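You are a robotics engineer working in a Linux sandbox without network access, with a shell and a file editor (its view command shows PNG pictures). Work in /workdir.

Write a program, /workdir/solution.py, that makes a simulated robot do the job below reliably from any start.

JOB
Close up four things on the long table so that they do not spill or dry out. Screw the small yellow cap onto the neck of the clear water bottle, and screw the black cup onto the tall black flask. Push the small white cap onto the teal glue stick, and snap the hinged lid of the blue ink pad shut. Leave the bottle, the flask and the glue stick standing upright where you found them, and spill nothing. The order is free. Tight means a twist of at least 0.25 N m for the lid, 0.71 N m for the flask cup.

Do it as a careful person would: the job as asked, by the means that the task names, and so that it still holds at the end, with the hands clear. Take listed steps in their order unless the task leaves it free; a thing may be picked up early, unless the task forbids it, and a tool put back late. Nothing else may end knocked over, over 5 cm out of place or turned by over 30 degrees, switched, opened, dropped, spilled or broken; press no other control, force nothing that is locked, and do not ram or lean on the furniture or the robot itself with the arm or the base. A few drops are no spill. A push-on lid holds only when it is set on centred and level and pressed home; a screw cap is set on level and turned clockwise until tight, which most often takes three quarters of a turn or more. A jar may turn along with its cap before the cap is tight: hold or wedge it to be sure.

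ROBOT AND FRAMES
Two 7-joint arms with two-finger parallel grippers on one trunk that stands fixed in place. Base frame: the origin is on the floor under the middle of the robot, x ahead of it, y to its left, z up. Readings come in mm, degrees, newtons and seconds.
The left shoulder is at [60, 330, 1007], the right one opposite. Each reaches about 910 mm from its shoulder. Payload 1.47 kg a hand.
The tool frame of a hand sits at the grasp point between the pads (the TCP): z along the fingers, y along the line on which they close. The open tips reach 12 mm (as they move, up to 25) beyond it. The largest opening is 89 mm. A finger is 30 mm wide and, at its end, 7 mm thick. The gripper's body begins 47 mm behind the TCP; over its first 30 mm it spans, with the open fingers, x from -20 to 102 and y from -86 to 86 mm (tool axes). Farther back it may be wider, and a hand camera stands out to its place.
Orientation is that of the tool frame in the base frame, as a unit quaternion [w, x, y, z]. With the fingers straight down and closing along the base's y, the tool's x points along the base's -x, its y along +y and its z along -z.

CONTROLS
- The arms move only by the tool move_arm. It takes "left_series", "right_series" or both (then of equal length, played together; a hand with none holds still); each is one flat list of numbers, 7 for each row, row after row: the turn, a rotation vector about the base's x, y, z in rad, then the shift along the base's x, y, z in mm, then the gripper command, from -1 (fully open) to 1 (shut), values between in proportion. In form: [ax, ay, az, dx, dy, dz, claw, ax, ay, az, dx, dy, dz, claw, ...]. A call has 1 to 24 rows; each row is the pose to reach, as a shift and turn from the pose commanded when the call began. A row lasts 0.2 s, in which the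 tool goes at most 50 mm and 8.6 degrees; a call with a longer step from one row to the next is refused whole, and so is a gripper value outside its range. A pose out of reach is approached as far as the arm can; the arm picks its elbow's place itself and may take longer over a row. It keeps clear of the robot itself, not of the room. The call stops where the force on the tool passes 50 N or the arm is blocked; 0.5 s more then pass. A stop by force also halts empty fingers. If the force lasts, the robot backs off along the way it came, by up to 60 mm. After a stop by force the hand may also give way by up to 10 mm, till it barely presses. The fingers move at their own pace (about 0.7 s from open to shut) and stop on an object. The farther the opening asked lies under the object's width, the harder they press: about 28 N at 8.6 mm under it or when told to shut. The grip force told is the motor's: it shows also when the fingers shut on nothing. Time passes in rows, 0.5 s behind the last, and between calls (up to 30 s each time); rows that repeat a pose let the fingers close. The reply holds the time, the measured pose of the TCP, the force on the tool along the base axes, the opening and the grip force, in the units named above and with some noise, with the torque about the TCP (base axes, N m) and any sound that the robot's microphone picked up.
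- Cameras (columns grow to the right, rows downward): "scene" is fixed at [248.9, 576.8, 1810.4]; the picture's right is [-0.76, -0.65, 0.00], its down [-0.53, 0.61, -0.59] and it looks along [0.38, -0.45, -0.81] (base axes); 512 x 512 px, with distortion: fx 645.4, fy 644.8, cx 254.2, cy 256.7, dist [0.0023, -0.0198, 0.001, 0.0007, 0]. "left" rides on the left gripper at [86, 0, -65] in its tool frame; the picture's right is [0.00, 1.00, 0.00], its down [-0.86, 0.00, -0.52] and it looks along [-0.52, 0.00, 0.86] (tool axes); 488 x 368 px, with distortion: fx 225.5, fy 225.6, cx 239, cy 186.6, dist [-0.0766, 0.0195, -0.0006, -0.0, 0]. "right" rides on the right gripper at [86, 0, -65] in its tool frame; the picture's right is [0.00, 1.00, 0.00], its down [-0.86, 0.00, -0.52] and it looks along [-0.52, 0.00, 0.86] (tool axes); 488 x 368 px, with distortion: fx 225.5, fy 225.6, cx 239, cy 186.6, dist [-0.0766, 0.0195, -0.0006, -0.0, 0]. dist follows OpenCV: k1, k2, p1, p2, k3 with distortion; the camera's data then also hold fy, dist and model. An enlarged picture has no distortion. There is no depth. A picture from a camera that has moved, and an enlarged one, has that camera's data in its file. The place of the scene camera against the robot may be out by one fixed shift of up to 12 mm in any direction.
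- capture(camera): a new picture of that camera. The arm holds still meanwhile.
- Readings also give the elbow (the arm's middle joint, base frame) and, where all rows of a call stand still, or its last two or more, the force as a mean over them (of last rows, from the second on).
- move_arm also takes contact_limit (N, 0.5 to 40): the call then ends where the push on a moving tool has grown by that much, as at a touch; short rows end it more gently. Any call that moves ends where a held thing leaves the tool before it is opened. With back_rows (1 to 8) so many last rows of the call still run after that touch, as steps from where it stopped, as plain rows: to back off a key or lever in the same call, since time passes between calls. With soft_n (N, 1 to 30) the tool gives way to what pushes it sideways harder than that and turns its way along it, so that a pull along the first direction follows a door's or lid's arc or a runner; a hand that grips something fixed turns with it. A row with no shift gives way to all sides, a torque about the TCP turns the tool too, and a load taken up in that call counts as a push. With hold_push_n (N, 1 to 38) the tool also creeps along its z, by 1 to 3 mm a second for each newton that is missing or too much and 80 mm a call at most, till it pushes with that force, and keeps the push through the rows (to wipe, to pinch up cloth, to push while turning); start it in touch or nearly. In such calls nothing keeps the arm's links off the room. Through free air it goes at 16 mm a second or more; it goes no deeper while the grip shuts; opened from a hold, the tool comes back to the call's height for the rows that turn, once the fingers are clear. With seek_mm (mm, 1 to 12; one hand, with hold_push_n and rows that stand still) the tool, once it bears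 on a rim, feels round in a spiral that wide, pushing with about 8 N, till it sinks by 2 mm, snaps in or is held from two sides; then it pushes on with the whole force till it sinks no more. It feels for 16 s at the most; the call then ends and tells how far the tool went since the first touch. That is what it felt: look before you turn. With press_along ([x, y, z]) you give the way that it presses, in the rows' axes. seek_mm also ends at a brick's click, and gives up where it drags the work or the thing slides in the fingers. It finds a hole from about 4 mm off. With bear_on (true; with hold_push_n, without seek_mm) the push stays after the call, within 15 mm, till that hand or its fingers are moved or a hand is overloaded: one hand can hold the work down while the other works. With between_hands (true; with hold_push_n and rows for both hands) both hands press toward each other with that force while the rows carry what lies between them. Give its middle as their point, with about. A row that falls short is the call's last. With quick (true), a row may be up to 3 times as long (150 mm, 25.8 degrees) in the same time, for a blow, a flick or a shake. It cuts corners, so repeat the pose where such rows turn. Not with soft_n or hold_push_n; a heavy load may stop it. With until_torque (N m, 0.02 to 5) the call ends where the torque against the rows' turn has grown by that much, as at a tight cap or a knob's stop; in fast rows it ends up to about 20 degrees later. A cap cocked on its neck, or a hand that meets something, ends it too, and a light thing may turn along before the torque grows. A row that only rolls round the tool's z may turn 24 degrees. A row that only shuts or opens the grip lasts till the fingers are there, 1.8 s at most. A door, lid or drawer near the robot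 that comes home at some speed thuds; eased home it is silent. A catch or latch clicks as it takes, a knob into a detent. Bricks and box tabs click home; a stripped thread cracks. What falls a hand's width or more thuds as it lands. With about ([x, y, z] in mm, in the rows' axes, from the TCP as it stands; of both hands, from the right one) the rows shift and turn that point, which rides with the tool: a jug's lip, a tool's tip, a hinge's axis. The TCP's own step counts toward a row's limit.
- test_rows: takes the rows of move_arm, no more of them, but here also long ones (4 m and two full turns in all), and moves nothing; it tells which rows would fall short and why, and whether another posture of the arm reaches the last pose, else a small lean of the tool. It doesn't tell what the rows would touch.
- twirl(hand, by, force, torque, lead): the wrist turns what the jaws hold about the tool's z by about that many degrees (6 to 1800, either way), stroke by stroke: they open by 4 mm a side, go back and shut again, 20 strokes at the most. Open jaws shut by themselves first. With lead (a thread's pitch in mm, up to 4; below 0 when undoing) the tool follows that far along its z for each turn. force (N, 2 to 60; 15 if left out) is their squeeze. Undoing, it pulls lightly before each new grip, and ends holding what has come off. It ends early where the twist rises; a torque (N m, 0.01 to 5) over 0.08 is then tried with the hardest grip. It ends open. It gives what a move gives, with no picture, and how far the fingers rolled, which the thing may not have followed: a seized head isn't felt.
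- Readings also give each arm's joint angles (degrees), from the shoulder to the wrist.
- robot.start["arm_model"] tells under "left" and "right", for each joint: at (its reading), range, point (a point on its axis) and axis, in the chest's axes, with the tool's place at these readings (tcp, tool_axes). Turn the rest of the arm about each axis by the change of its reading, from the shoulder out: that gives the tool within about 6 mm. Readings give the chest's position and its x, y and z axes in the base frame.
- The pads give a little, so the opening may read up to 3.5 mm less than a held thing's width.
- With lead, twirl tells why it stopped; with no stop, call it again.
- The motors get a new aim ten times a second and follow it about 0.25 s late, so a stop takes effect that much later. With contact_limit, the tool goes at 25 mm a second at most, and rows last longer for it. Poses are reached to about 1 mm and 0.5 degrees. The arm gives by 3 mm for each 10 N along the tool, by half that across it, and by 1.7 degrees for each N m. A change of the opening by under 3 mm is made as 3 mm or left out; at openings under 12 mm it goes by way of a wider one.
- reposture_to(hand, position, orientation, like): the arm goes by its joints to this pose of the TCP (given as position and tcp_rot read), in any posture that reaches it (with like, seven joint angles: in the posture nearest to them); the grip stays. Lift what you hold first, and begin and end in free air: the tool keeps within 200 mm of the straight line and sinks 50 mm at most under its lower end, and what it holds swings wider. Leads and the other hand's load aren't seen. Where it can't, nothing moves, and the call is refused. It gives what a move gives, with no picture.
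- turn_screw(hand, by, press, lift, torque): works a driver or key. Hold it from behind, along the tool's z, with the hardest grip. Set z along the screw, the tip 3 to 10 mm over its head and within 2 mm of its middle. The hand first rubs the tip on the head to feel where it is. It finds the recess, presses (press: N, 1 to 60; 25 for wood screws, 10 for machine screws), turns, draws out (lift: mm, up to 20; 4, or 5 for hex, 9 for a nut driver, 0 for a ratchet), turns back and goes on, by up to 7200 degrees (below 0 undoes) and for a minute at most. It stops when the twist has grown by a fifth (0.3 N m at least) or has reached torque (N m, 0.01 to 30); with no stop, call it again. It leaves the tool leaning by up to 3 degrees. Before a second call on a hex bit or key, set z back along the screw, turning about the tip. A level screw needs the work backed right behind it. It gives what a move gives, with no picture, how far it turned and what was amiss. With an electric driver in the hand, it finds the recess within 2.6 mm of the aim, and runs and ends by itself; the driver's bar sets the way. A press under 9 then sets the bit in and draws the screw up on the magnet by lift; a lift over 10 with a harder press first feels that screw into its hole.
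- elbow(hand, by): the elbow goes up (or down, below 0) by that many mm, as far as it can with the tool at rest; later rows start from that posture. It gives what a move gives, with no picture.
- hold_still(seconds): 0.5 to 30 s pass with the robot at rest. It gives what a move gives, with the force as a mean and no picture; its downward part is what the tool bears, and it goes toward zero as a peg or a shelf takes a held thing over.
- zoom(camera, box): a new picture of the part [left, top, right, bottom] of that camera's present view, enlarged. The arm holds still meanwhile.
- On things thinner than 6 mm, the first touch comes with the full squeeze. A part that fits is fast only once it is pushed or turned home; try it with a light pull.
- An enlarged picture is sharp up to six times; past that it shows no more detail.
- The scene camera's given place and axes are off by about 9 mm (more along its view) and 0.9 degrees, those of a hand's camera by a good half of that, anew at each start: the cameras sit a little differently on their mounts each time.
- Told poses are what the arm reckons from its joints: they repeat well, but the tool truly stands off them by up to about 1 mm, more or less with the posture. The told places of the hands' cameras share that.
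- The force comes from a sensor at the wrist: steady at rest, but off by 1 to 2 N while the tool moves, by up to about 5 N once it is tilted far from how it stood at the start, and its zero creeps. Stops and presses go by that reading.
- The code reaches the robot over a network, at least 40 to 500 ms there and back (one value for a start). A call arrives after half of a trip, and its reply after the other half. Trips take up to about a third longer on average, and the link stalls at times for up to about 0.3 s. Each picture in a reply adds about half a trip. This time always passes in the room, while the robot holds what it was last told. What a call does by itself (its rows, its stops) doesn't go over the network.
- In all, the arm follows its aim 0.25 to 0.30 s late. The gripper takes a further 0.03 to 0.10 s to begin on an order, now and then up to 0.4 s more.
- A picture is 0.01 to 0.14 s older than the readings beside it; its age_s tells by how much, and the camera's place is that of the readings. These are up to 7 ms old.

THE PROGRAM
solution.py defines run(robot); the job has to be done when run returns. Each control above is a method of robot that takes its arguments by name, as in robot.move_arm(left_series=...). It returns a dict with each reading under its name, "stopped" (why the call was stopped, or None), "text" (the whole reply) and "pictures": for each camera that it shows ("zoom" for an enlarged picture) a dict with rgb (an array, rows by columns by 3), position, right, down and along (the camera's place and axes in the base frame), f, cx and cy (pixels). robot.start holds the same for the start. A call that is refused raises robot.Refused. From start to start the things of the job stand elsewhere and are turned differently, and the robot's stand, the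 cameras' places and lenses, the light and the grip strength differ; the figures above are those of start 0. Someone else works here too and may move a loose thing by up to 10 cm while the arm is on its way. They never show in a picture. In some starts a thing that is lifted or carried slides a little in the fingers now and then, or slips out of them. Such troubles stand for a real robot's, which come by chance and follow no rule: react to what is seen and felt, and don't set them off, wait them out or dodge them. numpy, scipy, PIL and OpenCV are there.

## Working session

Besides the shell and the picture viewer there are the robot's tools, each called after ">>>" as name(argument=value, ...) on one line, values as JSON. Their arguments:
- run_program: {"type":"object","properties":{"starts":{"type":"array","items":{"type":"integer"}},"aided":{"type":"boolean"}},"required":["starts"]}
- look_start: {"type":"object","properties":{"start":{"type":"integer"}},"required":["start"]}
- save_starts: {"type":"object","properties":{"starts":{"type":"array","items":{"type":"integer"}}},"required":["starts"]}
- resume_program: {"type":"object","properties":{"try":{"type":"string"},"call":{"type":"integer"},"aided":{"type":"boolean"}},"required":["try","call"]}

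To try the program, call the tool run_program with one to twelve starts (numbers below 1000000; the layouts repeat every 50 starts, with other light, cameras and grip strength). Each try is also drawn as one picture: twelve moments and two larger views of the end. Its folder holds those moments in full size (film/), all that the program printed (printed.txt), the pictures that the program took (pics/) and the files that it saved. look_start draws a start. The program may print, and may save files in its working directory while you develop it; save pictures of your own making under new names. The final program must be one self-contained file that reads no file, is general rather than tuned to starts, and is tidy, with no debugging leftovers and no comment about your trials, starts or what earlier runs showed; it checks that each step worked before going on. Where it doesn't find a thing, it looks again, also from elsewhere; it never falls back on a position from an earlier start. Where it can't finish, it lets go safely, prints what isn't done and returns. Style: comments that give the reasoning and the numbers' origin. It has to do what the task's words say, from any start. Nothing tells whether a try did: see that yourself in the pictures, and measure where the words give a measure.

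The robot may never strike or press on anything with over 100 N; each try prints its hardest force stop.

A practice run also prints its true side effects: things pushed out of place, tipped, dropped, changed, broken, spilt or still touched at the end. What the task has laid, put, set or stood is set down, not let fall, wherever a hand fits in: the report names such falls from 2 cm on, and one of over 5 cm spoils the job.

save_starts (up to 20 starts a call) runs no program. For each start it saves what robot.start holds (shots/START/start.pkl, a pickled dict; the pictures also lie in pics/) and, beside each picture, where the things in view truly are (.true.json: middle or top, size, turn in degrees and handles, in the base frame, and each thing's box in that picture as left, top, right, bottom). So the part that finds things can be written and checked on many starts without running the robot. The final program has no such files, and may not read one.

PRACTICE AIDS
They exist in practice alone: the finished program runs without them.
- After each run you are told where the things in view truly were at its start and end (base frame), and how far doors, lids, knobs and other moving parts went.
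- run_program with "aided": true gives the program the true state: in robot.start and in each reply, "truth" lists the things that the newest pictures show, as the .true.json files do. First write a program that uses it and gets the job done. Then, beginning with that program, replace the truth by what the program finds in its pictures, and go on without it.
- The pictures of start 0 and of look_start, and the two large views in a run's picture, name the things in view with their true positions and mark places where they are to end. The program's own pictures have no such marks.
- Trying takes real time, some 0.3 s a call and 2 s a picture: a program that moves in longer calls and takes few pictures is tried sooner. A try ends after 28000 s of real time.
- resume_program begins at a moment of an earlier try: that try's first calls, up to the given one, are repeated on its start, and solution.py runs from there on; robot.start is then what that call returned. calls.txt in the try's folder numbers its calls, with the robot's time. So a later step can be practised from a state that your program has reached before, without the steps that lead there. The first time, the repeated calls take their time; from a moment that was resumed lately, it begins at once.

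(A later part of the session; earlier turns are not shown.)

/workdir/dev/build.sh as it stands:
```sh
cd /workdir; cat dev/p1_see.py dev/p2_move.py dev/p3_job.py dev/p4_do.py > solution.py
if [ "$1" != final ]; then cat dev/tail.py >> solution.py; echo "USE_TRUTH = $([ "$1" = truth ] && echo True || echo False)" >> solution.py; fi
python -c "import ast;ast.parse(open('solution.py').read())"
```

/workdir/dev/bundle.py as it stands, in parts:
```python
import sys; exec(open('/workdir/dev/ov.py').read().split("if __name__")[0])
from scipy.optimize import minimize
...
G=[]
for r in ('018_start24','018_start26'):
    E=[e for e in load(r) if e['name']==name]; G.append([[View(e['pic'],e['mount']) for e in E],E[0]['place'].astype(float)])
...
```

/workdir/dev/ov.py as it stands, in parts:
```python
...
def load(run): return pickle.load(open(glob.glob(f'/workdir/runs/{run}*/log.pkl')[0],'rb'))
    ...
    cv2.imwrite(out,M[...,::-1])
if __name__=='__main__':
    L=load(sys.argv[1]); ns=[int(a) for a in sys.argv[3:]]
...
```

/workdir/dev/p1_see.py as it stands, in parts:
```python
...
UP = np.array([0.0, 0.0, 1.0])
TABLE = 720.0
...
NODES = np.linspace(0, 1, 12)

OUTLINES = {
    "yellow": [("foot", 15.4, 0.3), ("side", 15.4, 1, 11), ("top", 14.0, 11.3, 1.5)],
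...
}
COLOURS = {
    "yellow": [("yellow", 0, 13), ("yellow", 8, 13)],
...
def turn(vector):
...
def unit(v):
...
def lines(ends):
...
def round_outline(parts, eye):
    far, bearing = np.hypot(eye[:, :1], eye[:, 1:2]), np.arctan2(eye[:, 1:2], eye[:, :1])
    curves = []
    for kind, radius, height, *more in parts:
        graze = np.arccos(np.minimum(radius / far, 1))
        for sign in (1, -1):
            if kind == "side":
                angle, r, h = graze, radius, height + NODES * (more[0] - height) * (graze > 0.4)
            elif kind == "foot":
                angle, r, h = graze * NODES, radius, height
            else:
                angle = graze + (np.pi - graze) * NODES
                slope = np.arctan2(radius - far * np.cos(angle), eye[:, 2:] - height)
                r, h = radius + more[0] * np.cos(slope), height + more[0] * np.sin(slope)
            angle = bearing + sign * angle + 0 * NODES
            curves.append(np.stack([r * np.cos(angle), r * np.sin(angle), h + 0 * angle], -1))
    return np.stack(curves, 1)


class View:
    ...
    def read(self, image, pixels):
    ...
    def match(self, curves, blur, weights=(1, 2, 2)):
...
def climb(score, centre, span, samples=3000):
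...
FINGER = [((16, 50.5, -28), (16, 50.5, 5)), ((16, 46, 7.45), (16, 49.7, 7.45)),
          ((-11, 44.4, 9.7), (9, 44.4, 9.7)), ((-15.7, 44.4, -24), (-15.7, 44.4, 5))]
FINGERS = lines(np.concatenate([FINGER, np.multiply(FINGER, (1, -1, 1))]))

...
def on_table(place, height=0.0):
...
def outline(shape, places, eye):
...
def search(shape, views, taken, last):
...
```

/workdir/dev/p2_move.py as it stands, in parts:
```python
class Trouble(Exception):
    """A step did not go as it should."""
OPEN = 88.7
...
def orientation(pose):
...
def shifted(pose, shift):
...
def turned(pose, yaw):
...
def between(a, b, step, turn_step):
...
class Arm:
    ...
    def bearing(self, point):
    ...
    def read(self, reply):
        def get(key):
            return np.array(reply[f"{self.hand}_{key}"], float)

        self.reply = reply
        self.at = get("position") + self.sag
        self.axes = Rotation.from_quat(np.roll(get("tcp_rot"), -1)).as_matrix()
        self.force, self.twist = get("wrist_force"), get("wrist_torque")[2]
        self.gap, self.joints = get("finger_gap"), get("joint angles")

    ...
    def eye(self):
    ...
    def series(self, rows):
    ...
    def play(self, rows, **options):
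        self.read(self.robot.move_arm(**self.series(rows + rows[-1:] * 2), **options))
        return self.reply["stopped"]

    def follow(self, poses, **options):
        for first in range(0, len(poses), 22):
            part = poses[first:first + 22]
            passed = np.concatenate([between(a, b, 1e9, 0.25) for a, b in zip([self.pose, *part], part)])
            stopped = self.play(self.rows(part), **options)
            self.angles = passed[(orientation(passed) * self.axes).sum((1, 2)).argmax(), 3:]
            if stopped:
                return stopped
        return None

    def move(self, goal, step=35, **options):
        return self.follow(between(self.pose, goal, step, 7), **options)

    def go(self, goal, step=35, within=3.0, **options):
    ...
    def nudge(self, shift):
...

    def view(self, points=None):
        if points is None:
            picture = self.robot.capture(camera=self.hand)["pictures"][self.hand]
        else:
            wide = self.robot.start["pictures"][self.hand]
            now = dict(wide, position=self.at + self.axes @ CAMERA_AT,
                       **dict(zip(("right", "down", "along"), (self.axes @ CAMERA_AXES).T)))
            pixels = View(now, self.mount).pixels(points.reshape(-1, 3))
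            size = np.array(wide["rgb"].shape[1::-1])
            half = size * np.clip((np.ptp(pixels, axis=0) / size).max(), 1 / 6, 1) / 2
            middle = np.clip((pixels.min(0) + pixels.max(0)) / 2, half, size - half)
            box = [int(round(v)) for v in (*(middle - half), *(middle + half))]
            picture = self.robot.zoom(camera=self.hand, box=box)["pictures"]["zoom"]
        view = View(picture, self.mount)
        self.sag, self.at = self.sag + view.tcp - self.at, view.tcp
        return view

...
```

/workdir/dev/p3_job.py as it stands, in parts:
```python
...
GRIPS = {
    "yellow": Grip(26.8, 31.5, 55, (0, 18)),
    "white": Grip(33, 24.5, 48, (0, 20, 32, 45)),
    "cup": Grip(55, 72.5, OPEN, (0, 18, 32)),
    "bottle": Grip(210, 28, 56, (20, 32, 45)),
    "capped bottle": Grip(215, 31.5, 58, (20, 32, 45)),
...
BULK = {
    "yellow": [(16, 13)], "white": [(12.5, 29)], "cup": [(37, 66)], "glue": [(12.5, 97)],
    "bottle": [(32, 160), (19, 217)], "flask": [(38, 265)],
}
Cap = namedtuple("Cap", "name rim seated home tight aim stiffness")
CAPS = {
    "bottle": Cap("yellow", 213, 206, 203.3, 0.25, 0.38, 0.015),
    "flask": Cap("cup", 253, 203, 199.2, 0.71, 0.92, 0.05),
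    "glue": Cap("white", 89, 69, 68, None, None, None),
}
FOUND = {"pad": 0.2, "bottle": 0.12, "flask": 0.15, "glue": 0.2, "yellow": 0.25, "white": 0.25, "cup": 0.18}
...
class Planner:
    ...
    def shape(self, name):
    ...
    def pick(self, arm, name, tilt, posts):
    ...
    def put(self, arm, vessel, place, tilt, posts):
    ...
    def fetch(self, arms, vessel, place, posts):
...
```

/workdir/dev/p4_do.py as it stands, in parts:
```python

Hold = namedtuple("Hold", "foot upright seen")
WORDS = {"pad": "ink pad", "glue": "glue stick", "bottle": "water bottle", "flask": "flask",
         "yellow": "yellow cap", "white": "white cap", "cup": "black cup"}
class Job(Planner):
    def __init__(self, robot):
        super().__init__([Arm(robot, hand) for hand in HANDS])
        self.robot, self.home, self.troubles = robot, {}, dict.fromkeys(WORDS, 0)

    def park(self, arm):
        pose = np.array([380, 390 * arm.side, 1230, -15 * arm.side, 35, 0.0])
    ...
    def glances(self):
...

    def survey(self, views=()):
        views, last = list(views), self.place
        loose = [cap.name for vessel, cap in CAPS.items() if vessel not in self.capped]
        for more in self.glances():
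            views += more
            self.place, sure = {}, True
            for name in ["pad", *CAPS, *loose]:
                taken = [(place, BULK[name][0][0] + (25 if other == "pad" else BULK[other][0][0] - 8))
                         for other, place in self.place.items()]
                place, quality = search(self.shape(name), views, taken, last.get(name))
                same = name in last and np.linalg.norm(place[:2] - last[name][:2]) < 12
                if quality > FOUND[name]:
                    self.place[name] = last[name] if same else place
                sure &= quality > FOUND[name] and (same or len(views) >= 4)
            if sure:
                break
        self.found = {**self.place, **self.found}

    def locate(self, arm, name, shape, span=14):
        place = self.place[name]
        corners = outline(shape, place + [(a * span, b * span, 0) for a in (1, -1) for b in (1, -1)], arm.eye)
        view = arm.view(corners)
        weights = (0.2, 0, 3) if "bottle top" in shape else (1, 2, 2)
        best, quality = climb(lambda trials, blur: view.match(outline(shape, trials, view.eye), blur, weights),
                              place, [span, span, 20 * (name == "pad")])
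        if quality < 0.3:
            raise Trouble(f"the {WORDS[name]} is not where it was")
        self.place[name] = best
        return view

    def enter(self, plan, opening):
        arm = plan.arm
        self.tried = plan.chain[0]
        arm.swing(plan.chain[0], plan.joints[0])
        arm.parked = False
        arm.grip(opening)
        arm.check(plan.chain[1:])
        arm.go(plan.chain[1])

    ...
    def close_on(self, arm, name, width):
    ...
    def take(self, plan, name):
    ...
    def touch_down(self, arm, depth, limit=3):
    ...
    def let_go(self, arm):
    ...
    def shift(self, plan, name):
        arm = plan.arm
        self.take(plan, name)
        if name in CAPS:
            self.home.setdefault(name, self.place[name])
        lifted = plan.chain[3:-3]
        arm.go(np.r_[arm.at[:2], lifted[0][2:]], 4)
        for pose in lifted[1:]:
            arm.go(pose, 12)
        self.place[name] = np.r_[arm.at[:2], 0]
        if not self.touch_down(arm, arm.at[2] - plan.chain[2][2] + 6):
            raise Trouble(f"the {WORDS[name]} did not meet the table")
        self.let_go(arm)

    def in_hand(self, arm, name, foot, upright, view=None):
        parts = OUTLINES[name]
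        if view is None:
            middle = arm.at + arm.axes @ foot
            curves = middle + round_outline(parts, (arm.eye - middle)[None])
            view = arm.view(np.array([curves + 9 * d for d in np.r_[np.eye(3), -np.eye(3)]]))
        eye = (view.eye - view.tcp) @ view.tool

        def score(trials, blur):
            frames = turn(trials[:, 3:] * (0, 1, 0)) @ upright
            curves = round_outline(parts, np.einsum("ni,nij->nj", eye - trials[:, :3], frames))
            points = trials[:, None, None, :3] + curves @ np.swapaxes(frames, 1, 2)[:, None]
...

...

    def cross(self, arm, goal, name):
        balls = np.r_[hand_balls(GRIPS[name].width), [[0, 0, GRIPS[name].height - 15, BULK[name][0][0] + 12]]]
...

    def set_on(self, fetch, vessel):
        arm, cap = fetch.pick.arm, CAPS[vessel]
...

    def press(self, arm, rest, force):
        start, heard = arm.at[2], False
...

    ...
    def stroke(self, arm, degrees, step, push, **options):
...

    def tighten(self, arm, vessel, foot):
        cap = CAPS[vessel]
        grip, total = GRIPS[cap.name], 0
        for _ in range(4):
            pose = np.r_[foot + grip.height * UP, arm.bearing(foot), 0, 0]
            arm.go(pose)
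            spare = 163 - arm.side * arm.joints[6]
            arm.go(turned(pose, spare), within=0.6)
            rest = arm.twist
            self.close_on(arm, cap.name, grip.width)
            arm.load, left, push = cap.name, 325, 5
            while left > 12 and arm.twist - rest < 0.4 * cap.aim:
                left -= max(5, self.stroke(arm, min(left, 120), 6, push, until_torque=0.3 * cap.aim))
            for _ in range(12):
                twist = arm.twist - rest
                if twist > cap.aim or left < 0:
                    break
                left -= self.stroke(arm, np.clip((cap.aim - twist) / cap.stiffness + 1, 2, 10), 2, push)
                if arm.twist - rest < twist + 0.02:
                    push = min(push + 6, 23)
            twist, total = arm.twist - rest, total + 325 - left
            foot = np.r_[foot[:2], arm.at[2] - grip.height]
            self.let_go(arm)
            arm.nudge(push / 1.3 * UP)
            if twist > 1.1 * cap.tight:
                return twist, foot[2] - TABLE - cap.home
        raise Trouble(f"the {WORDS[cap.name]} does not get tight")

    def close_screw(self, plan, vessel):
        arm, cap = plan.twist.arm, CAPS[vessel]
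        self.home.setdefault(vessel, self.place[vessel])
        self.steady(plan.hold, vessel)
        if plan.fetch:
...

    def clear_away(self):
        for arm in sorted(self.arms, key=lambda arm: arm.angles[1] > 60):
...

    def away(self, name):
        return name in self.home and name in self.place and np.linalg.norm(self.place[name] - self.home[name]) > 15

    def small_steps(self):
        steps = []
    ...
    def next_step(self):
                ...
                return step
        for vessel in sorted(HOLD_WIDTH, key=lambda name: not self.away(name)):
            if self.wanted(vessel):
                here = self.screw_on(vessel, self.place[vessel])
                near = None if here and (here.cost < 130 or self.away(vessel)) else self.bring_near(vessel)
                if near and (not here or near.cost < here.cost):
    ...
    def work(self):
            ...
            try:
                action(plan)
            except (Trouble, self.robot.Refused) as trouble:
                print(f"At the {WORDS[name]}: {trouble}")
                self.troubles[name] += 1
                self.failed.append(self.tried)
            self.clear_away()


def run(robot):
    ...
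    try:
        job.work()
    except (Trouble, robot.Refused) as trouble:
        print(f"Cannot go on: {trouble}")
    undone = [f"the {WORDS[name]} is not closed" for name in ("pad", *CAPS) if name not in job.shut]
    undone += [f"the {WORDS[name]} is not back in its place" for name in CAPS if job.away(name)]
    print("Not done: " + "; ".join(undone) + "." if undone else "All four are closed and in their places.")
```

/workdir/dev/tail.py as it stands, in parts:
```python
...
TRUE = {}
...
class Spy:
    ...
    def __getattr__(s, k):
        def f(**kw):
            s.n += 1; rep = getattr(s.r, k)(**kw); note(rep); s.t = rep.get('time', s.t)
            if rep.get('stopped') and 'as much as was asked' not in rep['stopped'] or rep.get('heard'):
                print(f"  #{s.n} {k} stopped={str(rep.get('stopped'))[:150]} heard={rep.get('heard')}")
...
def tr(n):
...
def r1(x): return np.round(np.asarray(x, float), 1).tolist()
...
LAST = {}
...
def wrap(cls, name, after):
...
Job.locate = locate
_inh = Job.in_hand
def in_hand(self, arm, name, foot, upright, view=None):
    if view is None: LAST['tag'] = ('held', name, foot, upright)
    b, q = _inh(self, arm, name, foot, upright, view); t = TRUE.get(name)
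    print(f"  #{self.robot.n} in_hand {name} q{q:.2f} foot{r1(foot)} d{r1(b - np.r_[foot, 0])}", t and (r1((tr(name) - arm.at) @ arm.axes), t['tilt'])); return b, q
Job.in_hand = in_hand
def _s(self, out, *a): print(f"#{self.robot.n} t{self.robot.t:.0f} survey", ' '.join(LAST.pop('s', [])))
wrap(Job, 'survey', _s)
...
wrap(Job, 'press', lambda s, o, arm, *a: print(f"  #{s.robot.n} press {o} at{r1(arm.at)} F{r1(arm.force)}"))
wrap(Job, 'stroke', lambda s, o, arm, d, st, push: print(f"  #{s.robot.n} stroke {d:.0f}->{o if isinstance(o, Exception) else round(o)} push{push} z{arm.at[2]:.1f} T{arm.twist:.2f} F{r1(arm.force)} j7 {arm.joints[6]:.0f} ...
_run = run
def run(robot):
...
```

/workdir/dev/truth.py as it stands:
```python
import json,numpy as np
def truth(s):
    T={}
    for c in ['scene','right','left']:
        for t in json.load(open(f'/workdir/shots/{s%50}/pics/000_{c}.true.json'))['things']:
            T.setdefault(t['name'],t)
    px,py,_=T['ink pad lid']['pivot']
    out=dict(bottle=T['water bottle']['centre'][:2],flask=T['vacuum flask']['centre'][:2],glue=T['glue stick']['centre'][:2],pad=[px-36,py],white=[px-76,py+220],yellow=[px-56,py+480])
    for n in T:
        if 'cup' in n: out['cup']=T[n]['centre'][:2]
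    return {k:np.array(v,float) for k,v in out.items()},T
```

```bash
cd /workdir; cat > dev/bundle2.py <<'EOF'
import sys; exec(open('/workdir/dev/ov.py').read().split("if __name__")[0]); exec(open('/workdir/dev/truth.py').read())
M={
 "glue":[["top",8.3,89,0.0],["foot",8.3,82],["side",8.3,82,89],["foot",12.3,0.5],["side",12.4,2,66]],
 "white":[["foot",12.3,0],["side",12.3,1,27],["top",11.4,28,1.0],["foot",12.3,28]],
 "yellow":[["foot",15.2,0.5],["side",15.3,1,11],["top",14.0,11.8,1.5]],
 "cup":[["foot",36,0.5],["side",35,3,56],["top",29.5,61,5.0]],
 "bottle":[["top",15.8,201,0.0],["foot",15.6,197.5],["side",32,60,130]],
 "flask":[["top",22.3,253,0.0],["foot",22.3,253],["top",25,253,0.0],["foot",25,253],["top",26,251,2.0],["side",27.5,204,248],["foot",27.5,198],["side",37.5,100,190]],
}
runs=['018_start24','018_start26']; E=[]
for ri,r in enumerate(runs):
    T=truth(int(r[-2:]))[0]
    for e in load(r): e.update(ri=ri,cam=2*ri+int(e['place'][1]<0),true=T.get(e['name'],e['place'][:2])); E.append(e)
slots=[(n,k,i) for n in M for k,p in enumerate(M[n]) for i in ([1] if p[0]=='side' else [1,2]+([3] if p[0]=='top' and p[3]>0 else []))]
names=list(M); x0=np.r_[np.zeros(24),np.zeros(24),[M[n][k][i] for n,k,i in slots],np.zeros(3*len(E))]
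def parts(x,name):
    P=[list(p) for p in M[name]]
    for j,(n,k,i) in enumerate(slots):
        if n==name: P[k][i]=x[48+j]
    return P
NS=48+len(slots)
def pix(x,j):
    e=E[j]; c=x[6*e['cam']:][:6]; v=e['v']; m=e['mount']
    v.eye=v.tcp+v.tool@(m[0]+c[:3])+x[NS+3*j:][:3]; v.axes=v.tool@turn(c[3:])@m[1]
    f=on_table(e['true']+x[24+2*(6*e['ri']+names.index(e['name'])):][:2])
    P=(f+round_outline(parts(x,e['name']),(v.eye-f)[None]))[0]; p=e['pic']; l=(P-v.eye)@v.axes
    return np.stack([p['cx']+p['f']*l[...,0]/l[...,2],p['cy']+p['f']*l[...,1]/l[...,2]],-1), np.mean(l[...,2])/p['f']
for e in E:
    e['v']=View(e['pic'],e['mount']); lab=cv2.cvtColor(e['pic']['rgb'].astype(np.float32)/255,cv2.COLOR_RGB2Lab)*np.float32((0.2,0,3) if e['name']=='bottle' else (1,2,2)); e['lab']=cv2.GaussianBlur(lab,(0,0),1.2)
x=x0.copy()
for j,e in enumerate(E):   # start each view from its own best fit
    v=e['v']; W=(0.2,0,3) if e['name']=='bottle' else (1,2,2); P=M[e['name']][:4]
    b,q=climb(lambda t,bl:v.match(on_table(t)[:,None,None]+round_outline(P,v.eye-on_table(t)),bl,W),np.r_[e['true'],0.],[4,4,0],300); x[NS+3*j:][:2]=e['true']-b[:2]
from scipy.sparse import lil_matrix
for it,reach in enumerate((0.9,0.7,0.5,0.5)):
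    for j,e in enumerate(E):
        px,mm=pix(x,j); t=np.gradient(px,axis=1); L=np.linalg.norm(t,axis=-1); n=unit(t[...,::-1]*(1,-1)); s=np.linspace(-1,1,31)*max(reach/mm,3)
        S=px[:,:,None]+n[:,:,None]*s[:,None]; prof=e['v'].read(e['lab'],S); g=np.linalg.norm(np.gradient(prof,axis=2),axis=-1)/(s[1]-s[0]); k=g.argmax(2)
        ins=(px>8).all(-1)&(px<np.array([480,364])).all(-1)
        e['ok']=(k>1)&(k<29)&(g.max(2)>1.0)&(L>0.3)&ins; e['t']=px+n*s[k][...,None]; e['nrm']=n; e['mm']=mm
    def rv(x,j):
        e=E[j]; return (((pix(x,j)[0]-e['t'])*e['nrm']).sum(-1)*e['mm']/0.25)[e['ok']]
    sig=np.r_[np.tile([3,3,3,.4,.4,.4],4),np.tile([.4,.4,.15,.15,.15,.15,.4,.4,.4,.4,.4,.4],2)*1.5,np.full(len(slots),3.),np.full(3*len(E),.12)]
    for e in E:
        if e['name']=='cup': sig[24+2*(6*e['ri']+3):][:2]=2
    for gn in range(3):
        H=np.diag(1/sig**2); g=(x-x0)/sig**2; rs=[]
        for j,e in enumerate(E):
            r=rv(x,j); w=1/(1+r**2)*0.3; rs.append(r)
            o=24+2*(6*e['ri']+names.index(e['name']))
            idx=[*range(6*e['cam'],6*e['cam']+6),o,o+1,*[48+i for i,s in enumerate(slots) if s[0]==e['name']],*range(NS+3*j,NS+3*j+3)]
            J=[]
            for i in idx: y=x.copy(); y[i]+=.01; J.append((rv(y,j)-r)/.01)
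            J=np.array(J); H[np.ix_(idx,idx)]+=(J*w)@J.T; g[idx]+=(J*w)@r
        x=x-np.linalg.solve(H,g)
    print('med',np.median(np.abs(np.concatenate(rs)))*.25, 'view sd',x[NS:].reshape(-1,3).std(0).round(2))
print(x[:24].reshape(4,6).round(2)); print(x[24:48].reshape(2,12).round(1))
for n in M: print(n,[[p[0]]+[round(float(a),1) for a in p[1:]] for p in parts(x,n)])
EOF
time python dev/bundle2.py
```

```text
med 0.09514385567623874 view sd [0.07 0.06 0.05]
med 0.08983929043385566 view sd [0.07 0.06 0.05]
med 0.09128490853563147 view sd [0.07 0.06 0.06]
med 0.08981254520659643 view sd [0.07 0.06 0.06]
[[ 2.1   0.67  0.49  0.06 -0.05  0.36]
 [ 1.95 -0.38 -0.11 -0.   -0.01 -0.1 ]
 [ 1.52  0.65 -0.25  0.05 -0.03  0.35]
 [ 1.35 -0.15 -0.42 -0.    0.03 -0.  ]]
[[-1.  -0.6 -0.9 -0.4 -0.9 -0.2  0.2 -1.5 -0.9 -0.2 -0.1 -0.4]
 [-0.4  1.4 -0.4  1.2 -0.3  1.2 -0.3 -1.7 -0.3  1.3 -0.5  0.2]]
glue [['top', 8.0, 88.0, 0.0], ['foot', 8.0, 81.8], ['side', 8.0, 82.0, 89.0], ['foot', 12.5, -0.2], ['side', 12.7, 2.0, 66.0]]
white [['foot', 12.5, -0.3], ['side', 12.5, 1.0, 27.0], ['top', 10.8, 26.9, 1.8], ['foot', 12.5, 27.6]]
yellow [['foot', 15.8, -0.3], ['side', 15.7, 1.0, 11.0], ['top', 12.4, 9.9, 3.0]]
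cup [['foot', 37.2, 0.3], ['side', 35.5, 3.0, 56.0], ['top', 27.7, 59.5, 6.3]]
bottle [['top', 15.9, 199.9, 0.0], ['foot', 15.6, 197.0], ['side', 32.7, 60.0, 130.0]]
flask [['top', 22.6, 252.7, 0.0], ['foot', 22.6, 253.3], ['top', 25.0, 254.6, 0.0], ['foot', 25.1, 255.3], ['top', 25.5, 252.1, 1.9], ['side', 27.4, 204.0, 248.0], ['foot', 28.5, 197.4], ['side', 37.9, 100.0, 190.0]]
real	0m55.814s
user	0m53.121s
sys	0m3.952s
```

```bash
cd /workdir; cat > solution.py <<'EOF'
import numpy as np
def run(robot):
    def mv(d, n=3, **k):
        r = robot.move_arm(left_series=[0,0,0,*map(float,d),1]*n, **k); return r
    def show(t, r): print(t, r['left_position'], r['left_wrist_force'], r['left_wrist_torque'], r.get('heard'))
    show('start', robot.start)
    show('up', mv([0,0,3]))
    for i in range(4): show('rest', mv([0,0,0]))
    r = robot.hold_still(seconds=1.5); show('hold', r); print(r['text'])
    for d in [(0,0),(1.2,1.2),(0,1.2),(-1.2,0),(-1.2,0),(0,-1.2)]:
        show(f'shift{d}', mv([*d,0]))
        show(' down', mv([0,0,-4],5)); 
        show(' down', mv([0,0,-3],5)); show(' same', mv([0,0,0]))
        show(' up', mv([0,0,7],5))
EOF
```

```text
(no output)
```

>>> resume_program(try="015_start4", call=57, aided=true)

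```text
start 4: the program ran to its end; ended at 181 s after 36 calls; force stops 0; side effects: glue stick/cap is still touched; picture: runs/019_start4/film.png
truly, at the start (base frame, mm): water bottle middle [732.0, 170.0, 826.0], turned -33.0 degrees; vacuum flask middle [805.0, -288.0, 846.0], turned -7.0 degrees; glue stick middle [606.0, -10.0, 764.0], turned -75.0 degrees; ink pad lid middle [667.0, -110.0, 764.0], turned to 100.0 degrees (shut 0.0, open 174.0); kitchen scale tare button middle [564.0, 710.0, 739.0], slid to -0.0 (shut 0.0, open 2.0); kitchen scale middle [650.0, 765.0, 729.0], turned -90.0 degrees
truly, at the end (base frame, mm): water bottle middle [732.0, 170.0, 826.0], turned -33.0 degrees; vacuum flask middle [805.0, -288.0, 846.0], turned -7.0 degrees; glue stick middle [607.0, -11.0, 764.0], turned -75.0 degrees; ink pad lid middle [622.0, -110.0, 734.0], turned to -0.0 degrees (shut 0.0, open 174.0); glue stick cap middle [605.0, -9.0, 819.0], turned -101.0 degrees; ink pad middle [622.0, -110.0, 725.0], turned -90.0 degrees; card disc middle [967.0, 32.0, 723.0], turned -92.0 degrees; lid middle [600.0, 370.0, 726.0], turned -90.0 degrees; card disc middle [993.0, 7.0, 721.0], turned 92.0 degrees; card disc middle [982.0, 87.0, 722.0], turned 109.0 degrees; card disc middle [980.0, 138.0, 721.0], turned 78.0 degrees; card disc middle [988.0, 167.0, 723.0], turned 19.0 degrees; card disc middle [1026.0, 56.0, 722.0], turned -165.0 degrees; flask cup middle [580.0, -449.0, 753.0], turned -90.0 degrees
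truly, parts that move: ink pad lid turns from 0 (shut) to 174 (open) degrees: 100 at the start, -0 to 100 on the way, -0 at the end; kitchen scale tare button slides from 0 (shut) to 2 (open) mm: -0 at the start, -0 to -0 on the way, -0 at the end
ot: [-0.04, 0.946, 0.126, 0.297]
right_wrist_force: [-0.1, 0.4, 0.3]
right_mean force: [-0.07, 0.33, 0.26]
right_wrist_torque: [-0.06, 0.01, -0.03]
right_finger_gap: 88.9
right_finger_force: 0.1
right_joint angles: [-9.2, -47.6, -7.9, 124.2, 12.0, 73.0, -31.6]
right_elbow: [-120.0, -307.9, 1243.0]
chest position: [0.1, -0.1, 1006.9]
chest axes: [[1.0, 0.0, 0.0], [0.0, 1.0, 0.0], [0.0, 0.0, 1.0]]
shift(0, 0) [605.4, -10.0, 838.0] [-0.1, 0.1, 0.0] [-0.01, 0.0, 0.0] None
 down [605.6, -10.2, 834.0] [-0.1, 0.1, -0.2] [-0.01, -0.01, 0.0] None
 down [606.0, -10.0, 831.5] [-0.2, 0.0, 0.0] [0.0, -0.01, 0.0] None
 same [606.0, -10.0, 831.4] [-0.1, -0.1, 0.1] [0.01, 0.0, 0.0] None
 up [605.6, -9.9, 838.2] [-0.2, 0.1, -0.3] [-0.02, -0.02, -0.01] None
shift(1.2, 1.2) [606.7, -8.8, 838.3] [-0.3, 0.1, -0.1] [-0.02, -0.04, -0.01] None
 down [607.1, -9.0, 835.5] [-0.4, 0.0, 2.6] [0.01, 0.03, -0.01] None
 down [607.6, -9.5, 835.5] [-0.9, 0.5, 6.1] [0.0, 0.08, -0.01] None
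 same [607.6, -9.5, 835.2] [-0.6, 0.2, 6.0] [0.02, 0.08, -0.01] None
 up [606.4, -8.4, 838.3] [-0.1, 0.1, 0.1] [-0.02, -0.01, 0.0] None
shift(0, 1.2) [607.3, -7.3, 838.3] [0.0, 0.0, 0.1] [-0.01, 0.01, 0.0] None
 down [607.2, -7.6, 835.6] [-0.2, 0.2, 2.7] [-0.03, 0.01, 0.0] None
 down [607.8, -8.5, 835.3] [-0.6, 0.4, 6.0] [-0.01, 0.1, 0.0] None
 same [607.4, -8.3, 835.2] [0.0, 0.2, 5.9] [-0.04, 0.06, 0.0] None
 up [607.1, -7.3, 838.4] [0.0, 0.2, -0.1] [-0.04, 0.0, 0.0] None
shift(-1.2, 0) [605.7, -7.6, 838.6] [0.1, 0.2, -0.1] [-0.04, 0.02, -0.01] None
 down [606.0, -7.7, 835.2] [0.0, 0.1, 2.7] [-0.05, 0.02, 0.0] None
 down [606.3, -8.1, 835.1] [-0.4, 0.3, 6.1] [-0.07, 0.0, 0.0] None
 same [606.3, -8.1, 835.1] [-0.3, 0.1, 5.9] [-0.06, 0.0, 0.0] None
 up [606.3, -8.0, 838.4] [0.1, 0.4, -0.1] [-0.06, 0.02, 0.0] None
shift(-1.2, 0) [604.6, -7.6, 838.2] [0.1, 0.2, -0.1] [-0.03, 0.02, 0.0] None
 down [604.4, -7.7, 835.6] [0.4, -0.2, 2.6] [-0.04, -0.02, 0.0] None
 down [605.4, -8.5, 835.2] [-0.1, -0.1, 6.0] [-0.06, -0.02, 0.0] None
 same [605.4, -8.5, 835.2] [-0.2, -0.1, 6.0] [-0.04, -0.05, 0.0] None
 up [604.9, -7.1, 838.4] [-0.1, 0.0, 0.0] [-0.01, -0.01, -0.01] None
shift(0, -1.2) [604.2, -8.6, 838.6] [-0.1, 0.1, 0.0] [-0.02, -0.02, -0.01] None
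 down [604.5, -8.9, 835.4] [-0.1, 0.0, 2.5] [-0.01, -0.03, 0.0] None
 down [605.3, -9.3, 835.2] [-0.1, 0.2, 6.0] [-0.03, -0.03, 0.0] None
 same [605.3, -9.3, 835.2] [-0.2, 0.2, 5.9] [-0.04, -0.03, 0.0] None
 up [604.3, -8.4, 838.3] [-0.1, 0.0, 0.0] [0.0, -0.01, 0.0] None
```

```bash
cd /workdir; python - <<'EOF'
p='dev/p1_see.py'; s=open(p).read()
a=s.index('OUTLINES = {'); b=s.index('COLOURS = {')
s=s[:a]+'''
def raised(parts, lift):
    return [(kind, radius, height + lift, *more) for kind, radius, height, *more in parts]


YELLOW = [("foot", 15.8, 0), ("side", 15.7, 1, 9), ("top", 12.5, 10, 3.0)]
WHITE = [("foot", 12.5, 0), ("side", 12.5, 1, 26), ("top", 11.0, 27.2, 1.6), ("foot", 12.5, 27.6)]
CUP = [("foot", 37.1, 0.3), ("side", 36.4, 3, 25), ("side", 35, 30, 26), ("top", 27.7, 59.5, 6.3)]
GLUE = [("foot", 12.5, 0), ("side", 12.5, 2, 64)]
BOTTLE = [("side", 32, 15, 115), ("foot", 32, 55), ("foot", 32, 115)]
FLASK = [("foot", 38, 1), ("side", 38, 4, 186)]
OUTLINES = {
    "yellow": YELLOW, "white": WHITE, "cup": CUP,
    "glue": GLUE + [("top", 8, 88, 0), ("foot", 8, 81.8), ("side", 8, 82, 6)],
    "bottle": BOTTLE + [("top", 15.9, 200, 0), ("foot", 15.6, 197)],
    "flask": FLASK + [("side", 27.4, 204, 44), ("top", 25.5, 252.1, 1.9), ("top", 22.6, 253, 0), ("foot", 22.6, 253)],
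    "capped glue": GLUE + raised(WHITE, 68),
    "capped bottle": BOTTLE + raised(YELLOW[2:], 203.3) + [("foot", 15.6, 197)],
    "capped flask": FLASK + raised(CUP[1:], 199.2),
    "bottle top": [("top", 15.9, 200, 0), ("foot", 15.6, 197)],
    "flask top": [("top", 22.6, 253, 0), ("foot", 22.6, 253), ("top", 25, 254.8, 0), ("foot", 25, 255),
                  ("top", 25.5, 252.1, 1.9)],
    "capped bottle top": raised(YELLOW[1:], 203.3) + [("foot", 15.6, 197)],
    "capped flask top": raised(CUP, 199.2),
}
'''+s[b:]
s=s.replace("height + NODES * (more[0] - height) * (graze > 0.4)","height + NODES * more[0] * (graze > 0.4)")
s=s.replace("FINGERS = lines(np.concatenate([FINGER, np.multiply(FINGER, (1, -1, 1))]))","FINGERS = lines(np.concatenate([FINGER, np.multiply(FINGER, (1, -1, 1))])) + (1.7, 0, 0)")
open(p,'w').write(s)

p='dev/p2_move.py'; s=open(p).read()
s=s.replace("self.follow(between(self.pose, goal, step, 7), **options)","self.follow(between(self.pose, goal, step, 6.5), **options)")
s=s.replace('''        self.read(self.robot.move_arm(**self.series(rows + rows[-1:] * 2), **options))
''','''        lead = int(np.degrees(np.linalg.norm(rows[0][:3])) / 8)
        rows = list(np.linspace(np.zeros(6), rows[0], lead + 2)[1:-1]) + rows + rows[-1:] * 2
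        self.read(self.robot.move_arm(**self.series(rows), **options))
''')
s=s.replace("range(0, len(poses), 22)","range(0, len(poses), 20)").replace("poses[first:first + 22]","poses[first:first + 20]")
s=s.replace('''        self.force, self.twist = get("wrist_force"), get("wrist_torque")[2]
''','''        self.force, self.torque = get("wrist_force"), get("wrist_torque")
''')
s=s.replace('''    def view(self, points=None):''','''    def feel(self):
        readings = []
        for _ in range(3):
            self.read(self.robot.hold_still(seconds=0.5))
            readings.append([self.force, self.torque])
        return np.mean(readings, 0)

    def view(self, points=None):''')
open(p,'w').write(s)

p='dev/p3_job.py'; s=open(p).read()
s=s.replace('"flask": Cap("cup", 253,','"flask": Cap("cup", 255,')
open(p,'w').write(s)

p='dev/p4_do.py'; s=open(p).read()
s=s.replace('Hold = namedtuple("Hold", "foot upright seen")\n','')
s=s.replace('''dict.fromkeys(WORDS, 0)
''','''dict.fromkeys(WORDS, 0)
        self.way_back = None
''')
# survey
a=s.index("    def survey("); b=s.index("    def locate(")
s=s[:a]+'''    def survey(self, views=()):
        views, last = list(views), self.place
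        loose = [cap.name for vessel, cap in CAPS.items() if vessel not in self.capped]
        for more in self.glances():
            views += more
            self.place, sure = {}, True
            for name in ["pad", *CAPS, *loose]:
                taken = [(place, BULK[name][0][0] + (25 if other == "pad" else BULK[other][0][0] - 8))
                         for other, place in self.place.items()]
                place, quality = search(self.shape(name), views, taken, last.get(name))
                same = name in last and np.linalg.norm(place[:2] - last[name][:2]) < 12
                if quality > 0.6 * FOUND[name]:
                    self.place[name] = last[name] if same else place
                sure &= name in self.place and (same or quality > FOUND[name] and len(views) >= 4)
            if sure:
                break
        self.found = {**self.place, **self.found}

'''+s[b:]
a=s.index("    def locate("); b=s.index("    def enter(")
s=s[:a]+'''    def locate(self, arm, name, shape, span=14):
        place = self.place[name]
        weights = (0.2, 0, 3) if "bottle top" in shape else (1, 2, 2)
        for _ in range(2):
            around = place + [(a * span, b * span, 0) for a in (1, -1) for b in (1, -1)]
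            view = arm.view(outline(shape, around, arm.eye))
            before = place
            place, quality = climb(lambda trials, blur: view.match(outline(shape, trials, view.eye), blur, weights),
                                   before, [span, span, 20 * (name == "pad")])
            if quality > 0.2 and np.linalg.norm((place - before)[:2]) < 0.7 * span:
                self.place[name] = place
                return view
        raise Trouble(f"the {WORDS[name]} is not where it was")

'''+s[b:]
s=s.replace('''        self.tried = plan.chain[0]
''','''        self.tried.append(plan.chain[0])
''').replace("        self.way_back = None\n","        self.way_back, self.tried = None, []\n")
s=s.replace('''        if name in CAPS:
            self.home.setdefault(name, self.place[name])
        lifted''','''        self.home.setdefault(name, self.place[name])
        lifted''')
s=s.replace('''            raise Trouble(f"the {WORDS[name]} did not meet the table")
        self.let_go(arm)
''','''            raise Trouble(f"the {WORDS[name]} did not meet the table")
        self.let_go(arm)
        if np.linalg.norm(self.place[name] - self.home[name]) < 15:
            del self.home[name]
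''')
a=s.index("    def set_on("); b=s.index("    def press(")
s=s[:a]+'''    def feel_in(self, arm, pose, cap, foot):
        depth = cap.rim + 4 - cap.seated
        for _ in range(4):
            arm.go(pose, 5, within=0.5)
            if not self.touch_down(arm, depth + 5):
                return False
            if pose[2] - arm.at[2] > depth - 2.5:
                return True
            arm.nudge(-4.5 * UP)
            pressed = arm.feel()
            arm.nudge(7 * UP)
            force, torque = pressed - arm.feel()
            caught = np.cross(UP, 1000 * torque - np.cross(arm.axes @ foot, force))
            arm.go(np.r_[arm.at[:2], pose[2:]], 5)
            pose = shifted(pose, cap.step * unit(caught))
        return False

    def set_on(self, fetch, vessel):
        arm, cap = fetch.pick.arm, CAPS[vessel]
        self.take(fetch.pick, cap.name)
        self.way_back = [fetch.pick.chain[1], shifted(arm.pose, 12 * UP)]
        foot, upright = (on_table(self.place[cap.name]) - arm.at) @ arm.axes * (1, 0, 1), arm.axes.T
        first = self.in_hand(arm, cap.name, foot, upright)
        arm.go(self.way_back[1], 4)
        arm.go(self.way_back[0], 20)
        _, look, over, _, _ = fetch.put.chain
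        self.cross(arm, look, cap.name)
        for _ in range(2):
            self.locate(arm, vessel, vessel if vessel == "glue" else vessel + " top")
            slide = self.in_hand(arm, cap.name, foot, upright) - first
            if np.linalg.norm(slide / (1, 1, 1, 2)) < 1.2:
                slide *= 0
            held = foot + slide[:3] * (1, 0, 1)
            pose = over + (0, 0, 0, 0, slide[3], 0)
            pose[:3] = on_table(self.place[vessel], cap.rim + 4) - orientation(pose) @ held
            arm.go(shifted(pose, 11 * UP), 15)
            if self.feel_in(arm, pose, cap, held):
                self.capped.add(vessel)
                del self.place[cap.name]
                return arm.at + arm.axes @ held
            arm.go(np.r_[arm.at[:2], pose[2] + 11, pose[3:]], 8)
            arm.go(look, 20)
        raise Trouble(f"the {WORDS[cap.name]} does not go onto the {WORDS[vessel]}")

'''+s[b:]
a=s.index("    def in_hand("); b=s.index("    def cross(")
s=s[:a]+'''    def in_hand(self, arm, name, foot, upright):
        parts, middle = OUTLINES[name], arm.at + arm.axes @ foot
        curves = middle + round_outline(parts, (arm.eye - middle)[None])
        view = arm.view(np.array([curves + 9 * d for d in np.r_[np.eye(3), -np.eye(3)]]))

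        def score(trials, blur):
            frames = turn(trials[:, 3:] * (0, 1, 0)) @ upright
            curves = round_outline(parts, np.einsum("ni,nij->nj", arm.mount[0] - trials[:, :3], frames))
            points = trials[:, None, None, :3] + curves @ np.swapaxes(frames, 1, 2)[:, None]
            return view.match(view.tcp + points @ view.tool.T, blur)

        return climb(score, np.r_[foot, 0], [7, 0.5, 7, 15], 9000)[0]

'''+s[b:]
a=s.index("    def tighten("); b=s.index("    def close_screw(")
s=s[:a]+'''    def tighten(self, arm, vessel, foot):
        cap = CAPS[vessel]
        grip, twist = GRIPS[cap.name], 0
        for _ in range(4):
            pose = np.r_[foot + grip.height * UP, arm.bearing(foot), 0, 0]
            arm.go(pose)
            arm.go(turned(pose, 163 - arm.side * arm.joints[6]), within=0.6)
            rest = arm.feel()[1, 2]
            self.close_on(arm, cap.name, grip.width)
            arm.load, left, push = cap.name, 325, 5
            while left > 12 and twist < 0.25 * cap.aim:
                left -= self.stroke(arm, min(left, 120), 6, push, until_torque=0.3 * cap.aim)
                twist = max(abs(arm.torque[2] - rest), 0.3 * cap.aim * bool(arm.reply["stopped"]))
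            for _ in range(12):
                if left < 0:
                    break
                left -= self.stroke(arm, np.clip((cap.aim - twist) / cap.stiffness / 2 + 1, 2, 10), 2, push)
                before, twist = twist, arm.torque[2] - rest
                if twist > cap.aim:
                    break
                if twist < before + 0.02:
                    push = min(push + 5, 20)
            foot = np.r_[foot[:2], arm.at[2] - grip.height]
            self.let_go(arm)
            arm.nudge(push / 1.3 * UP)
            if twist > 1.1 * cap.tight:
                return twist, foot[2] - TABLE - cap.home
        raise Trouble(f"the {WORDS[cap.name]} does not get tight")

'''+s[b:]
s=s.replace('''        self.home.setdefault(vessel, self.place[vessel])
        self.steady''','''        self.steady''')
a=s.index("    def clear_away("); b=s.index("    def small_steps(")
s=s[:a]+'''    def put_down(self, arm):
        if arm.load and arm.gap > 10:
            if arm.load not in CAPS and arm.load in self.place and arm.at[2] > TABLE + 70:
                self.cross(arm, self.way_back[0], arm.load)
                arm.go(self.way_back[1], 15)
            self.touch_down(arm, 125)

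    def clear_away(self):
        for arm in sorted(self.arms, key=lambda arm: arm.angles[1] > 60):
            if not self.attempt(self.put_down, arm):
                self.touch_down(arm, arm.at[2] - TABLE)
            if arm.load:
                self.let_go(arm)
            elif arm.angles[1] > 60:
                arm.grip(OPEN)
            if not self.attempt(self.withdraw, arm):
                self.attempt(self.withdraw, arm)
        if not all(arm.parked for arm in self.arms):
            raise Trouble("an arm cannot get clear")

    def attempt(self, action, *arguments):
        try:
            action(*arguments)
        except (Trouble, self.robot.Refused) as trouble:
            print(f"Trouble: {trouble}")
            return False
        return True

'''+s[b:]
s=s.replace("self.away(name)","name in self.home").replace("self.away(vessel)","vessel in self.home").replace("not name in self.home","name not in self.home")
s=s.replace('''            try:
                action(plan)
            except (Trouble, self.robot.Refused) as trouble:
                print(f"At the {WORDS[name]}: {trouble}")
                self.troubles[name] += 1
                self.failed.append(self.tried)
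''','''            if not self.attempt(action, plan):
                self.troubles[name] += 1
                self.failed += self.tried[-1:]
''')
s=s.replace('''    try:
        job.work()
    except (Trouble, robot.Refused) as trouble:
        print(f"Cannot go on: {trouble}")
''','''    job.attempt(job.work)
''').replace("for name in CAPS if job.away(name)]","for name in job.home]")
open(p,'w').write(s)
p='dev/p3_job.py'; s=open(p).read()
s=s.replace('"name rim seated home tight aim stiffness"','"name rim seated home step tight aim stiffness"').replace("203.3, 0.25","203.3, 1.3, 0.25").replace("199.2, 0.71","199.2, 1.8, 0.71").replace('Cap("white", 89, 69, 68, None','Cap("white", 88, 69, 68, 1.0, None')
open(p,'w').write(s)

p='dev/tail.py'; s=open(p).read()
a=s.index("_inh = Job.in_hand"); b=s.index("def _s(")
s=s[:a]+'''_inh = Job.in_hand
def in_hand(self, arm, name, foot, upright):
    LAST['tag'] = ('held', name, foot, upright)
    b = _inh(self, arm, name, foot, upright); t = TRUE.get(name); q = LAST['c'][1]
    print(f"  #{self.robot.n} in_hand {name} q{q:.2f} foot{r1(foot)} d{r1(b - np.r_[foot, 0])}", t and (r1((tr(name) - arm.at) @ arm.axes), t['tilt'])); return b
Job.in_hand = in_hand
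'''+s[b:]
s=s.replace("T{arm.twist:.2f}","T{arm.torque[2]:.2f}").replace("and 'as much as was asked' not in rep['stopped'] or","and 'as much as was asked' not in rep['stopped'] and 'amount asked' not in rep['stopped'] or")
s=s.replace("_run = run","wrap(Arm, 'feel', lambda s, o: isinstance(o, np.ndarray) and abs(o[0,2]) > 3 and print('   feel', o.round(2).tolist()))\n_run = run")
open(p,'w').write(s)
EOF
grep -n "twist\b" dev/p2_move.py; bash dev/build.sh log; python -m pyflakes solution.py 2>/dev/null | head
```

```text
(no output)
```

>>> run_program(starts=[4,12,24], aided=true)

```text
start 4: the program ran to its end; ended at 640 s after 301 calls; force stops 0; side effects: none; picture: runs/020_start4/film.png
truly, at the start (base frame, mm): water bottle middle [732.0, 170.0, 826.0], turned -33.0 degrees; vacuum flask middle [805.0, -288.0, 846.0], turned -7.0 degrees; glue stick middle [606.0, -10.0, 764.0], turned -75.0 degrees; ink pad lid middle [667.0, -110.0, 764.0], turned to 100.0 degrees (shut 0.0, open 174.0); kitchen scale tare button middle [564.0, 710.0, 739.0], slid to -0.0 (shut 0.0, open 2.0); kitchen scale middle [650.0, 765.0, 729.0], turned -90.0 degrees
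truly, at the end (base frame, mm): water bottle middle [731.0, 170.0, 826.0], turned -32.0 degrees; vacuum flask middle [806.0, -287.0, 846.0], turned -13.0 degrees; glue stick middle [609.0, -11.0, 764.0], turned -76.0 degrees; ink pad lid middle [621.0, -109.0, 734.0], turned to -0.0 degrees (shut 0.0, open 174.0)
truly, parts that move: ink pad lid turns from 0 (shut) to 174 (open) degrees: 100 at the start, -0 to 100 on the way, -0 at the end; kitchen scale tare button slides from 0 (shut) to 2 (open) mm: -0 at the start, -0 to -0 on the way, -0 at the end; dial turns from 0 (shut) to 355 (open) degrees: 0 at the start, 0 to 0 on the way, 0 at the end

start 12: the program ran to its end; ended at 545 s after 300 calls; force stops 0; side effects: none; picture: runs/020_start12/film.png
truly, at the start (base frame, mm): water bottle middle [755.0, 118.0, 826.0], turned -72.0 degrees; vacuum flask middle [732.0, -40.0, 846.0], turned -41.0 degrees; glue stick middle [535.0, 2.0, 764.0], turned -120.0 degrees; ink pad lid middle [667.0, -10.0, 764.0], turned to 100.0 degrees (shut 0.0, open 174.0)
truly, at the end (base frame, mm): water bottle middle [754.0, 116.0, 826.0], turned -74.0 degrees; vacuum flask middle [732.0, -39.0, 846.0], turned -41.0 degrees; glue stick middle [537.0, 2.0, 764.0], turned -118.0 degrees; ink pad lid middle [620.0, -10.0, 734.0], turned to -0.0 degrees (shut 0.0, open 174.0)
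truly, parts that move: ink pad lid turns from 0 (shut) to 174 (open) degrees: 100 at the start, -0 to 100 on the way, -0 at the end; kitchen scale tare button slides from 0 (shut) to 2 (open) mm: -0 at the start, -0 to -0 on the way, -0 at the end; dial turns from 0 (shut) to 355 (open) degrees: 0 at the start, 0 to 0 on the way, 0 at the end

start 24: the program ran to its end; ended at 417 s after 239 calls; force stops 0; side effects: none; picture: runs/020_start24/film.png
truly, at the start (base frame, mm): water bottle middle [545.0, 204.0, 826.0], turned 104.0 degrees; vacuum flask middle [476.0, -222.0, 846.0], turned 9.0 degrees; glue stick middle [339.0, 225.0, 764.0], turned -31.0 degrees; ink pad lid middle [417.0, -110.0, 764.0], turned to 100.0 degrees (shut 0.0, open 174.0); glue stick cap middle [330.0, 110.0, 734.0], turned -90.0 degrees
truly, at the end (base frame, mm): water bottle middle [544.0, 204.0, 826.0], turned 105.0 degrees; vacuum flask middle [476.0, -222.0, 846.0], turned 8.0 degrees; glue stick middle [339.0, 225.0, 764.0], turned -30.0 degrees; ink pad lid middle [373.0, -111.0, 734.0], turned to -0.0 degrees (shut 0.0, open 174.0); flask cup middle [476.0, -222.0, 952.0], turned 0.0 degrees; lid middle [544.0, 204.0, 930.0], turned -76.0 degrees
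truly, parts that move: ink pad lid turns from 0 (shut) to 174 (open) degrees: 100 at the start, -0 to 100 on the way, -0 at the end; purple lid three-dot clip turns from 90 (shut) to 0 (open) degrees: 12 at the start, 12 to 12 on the way, 12 at the end; dial turns from 0 (shut) to 355 (open) degrees: 0 at the start, 0 to 0 on the way, 0 at the end
```

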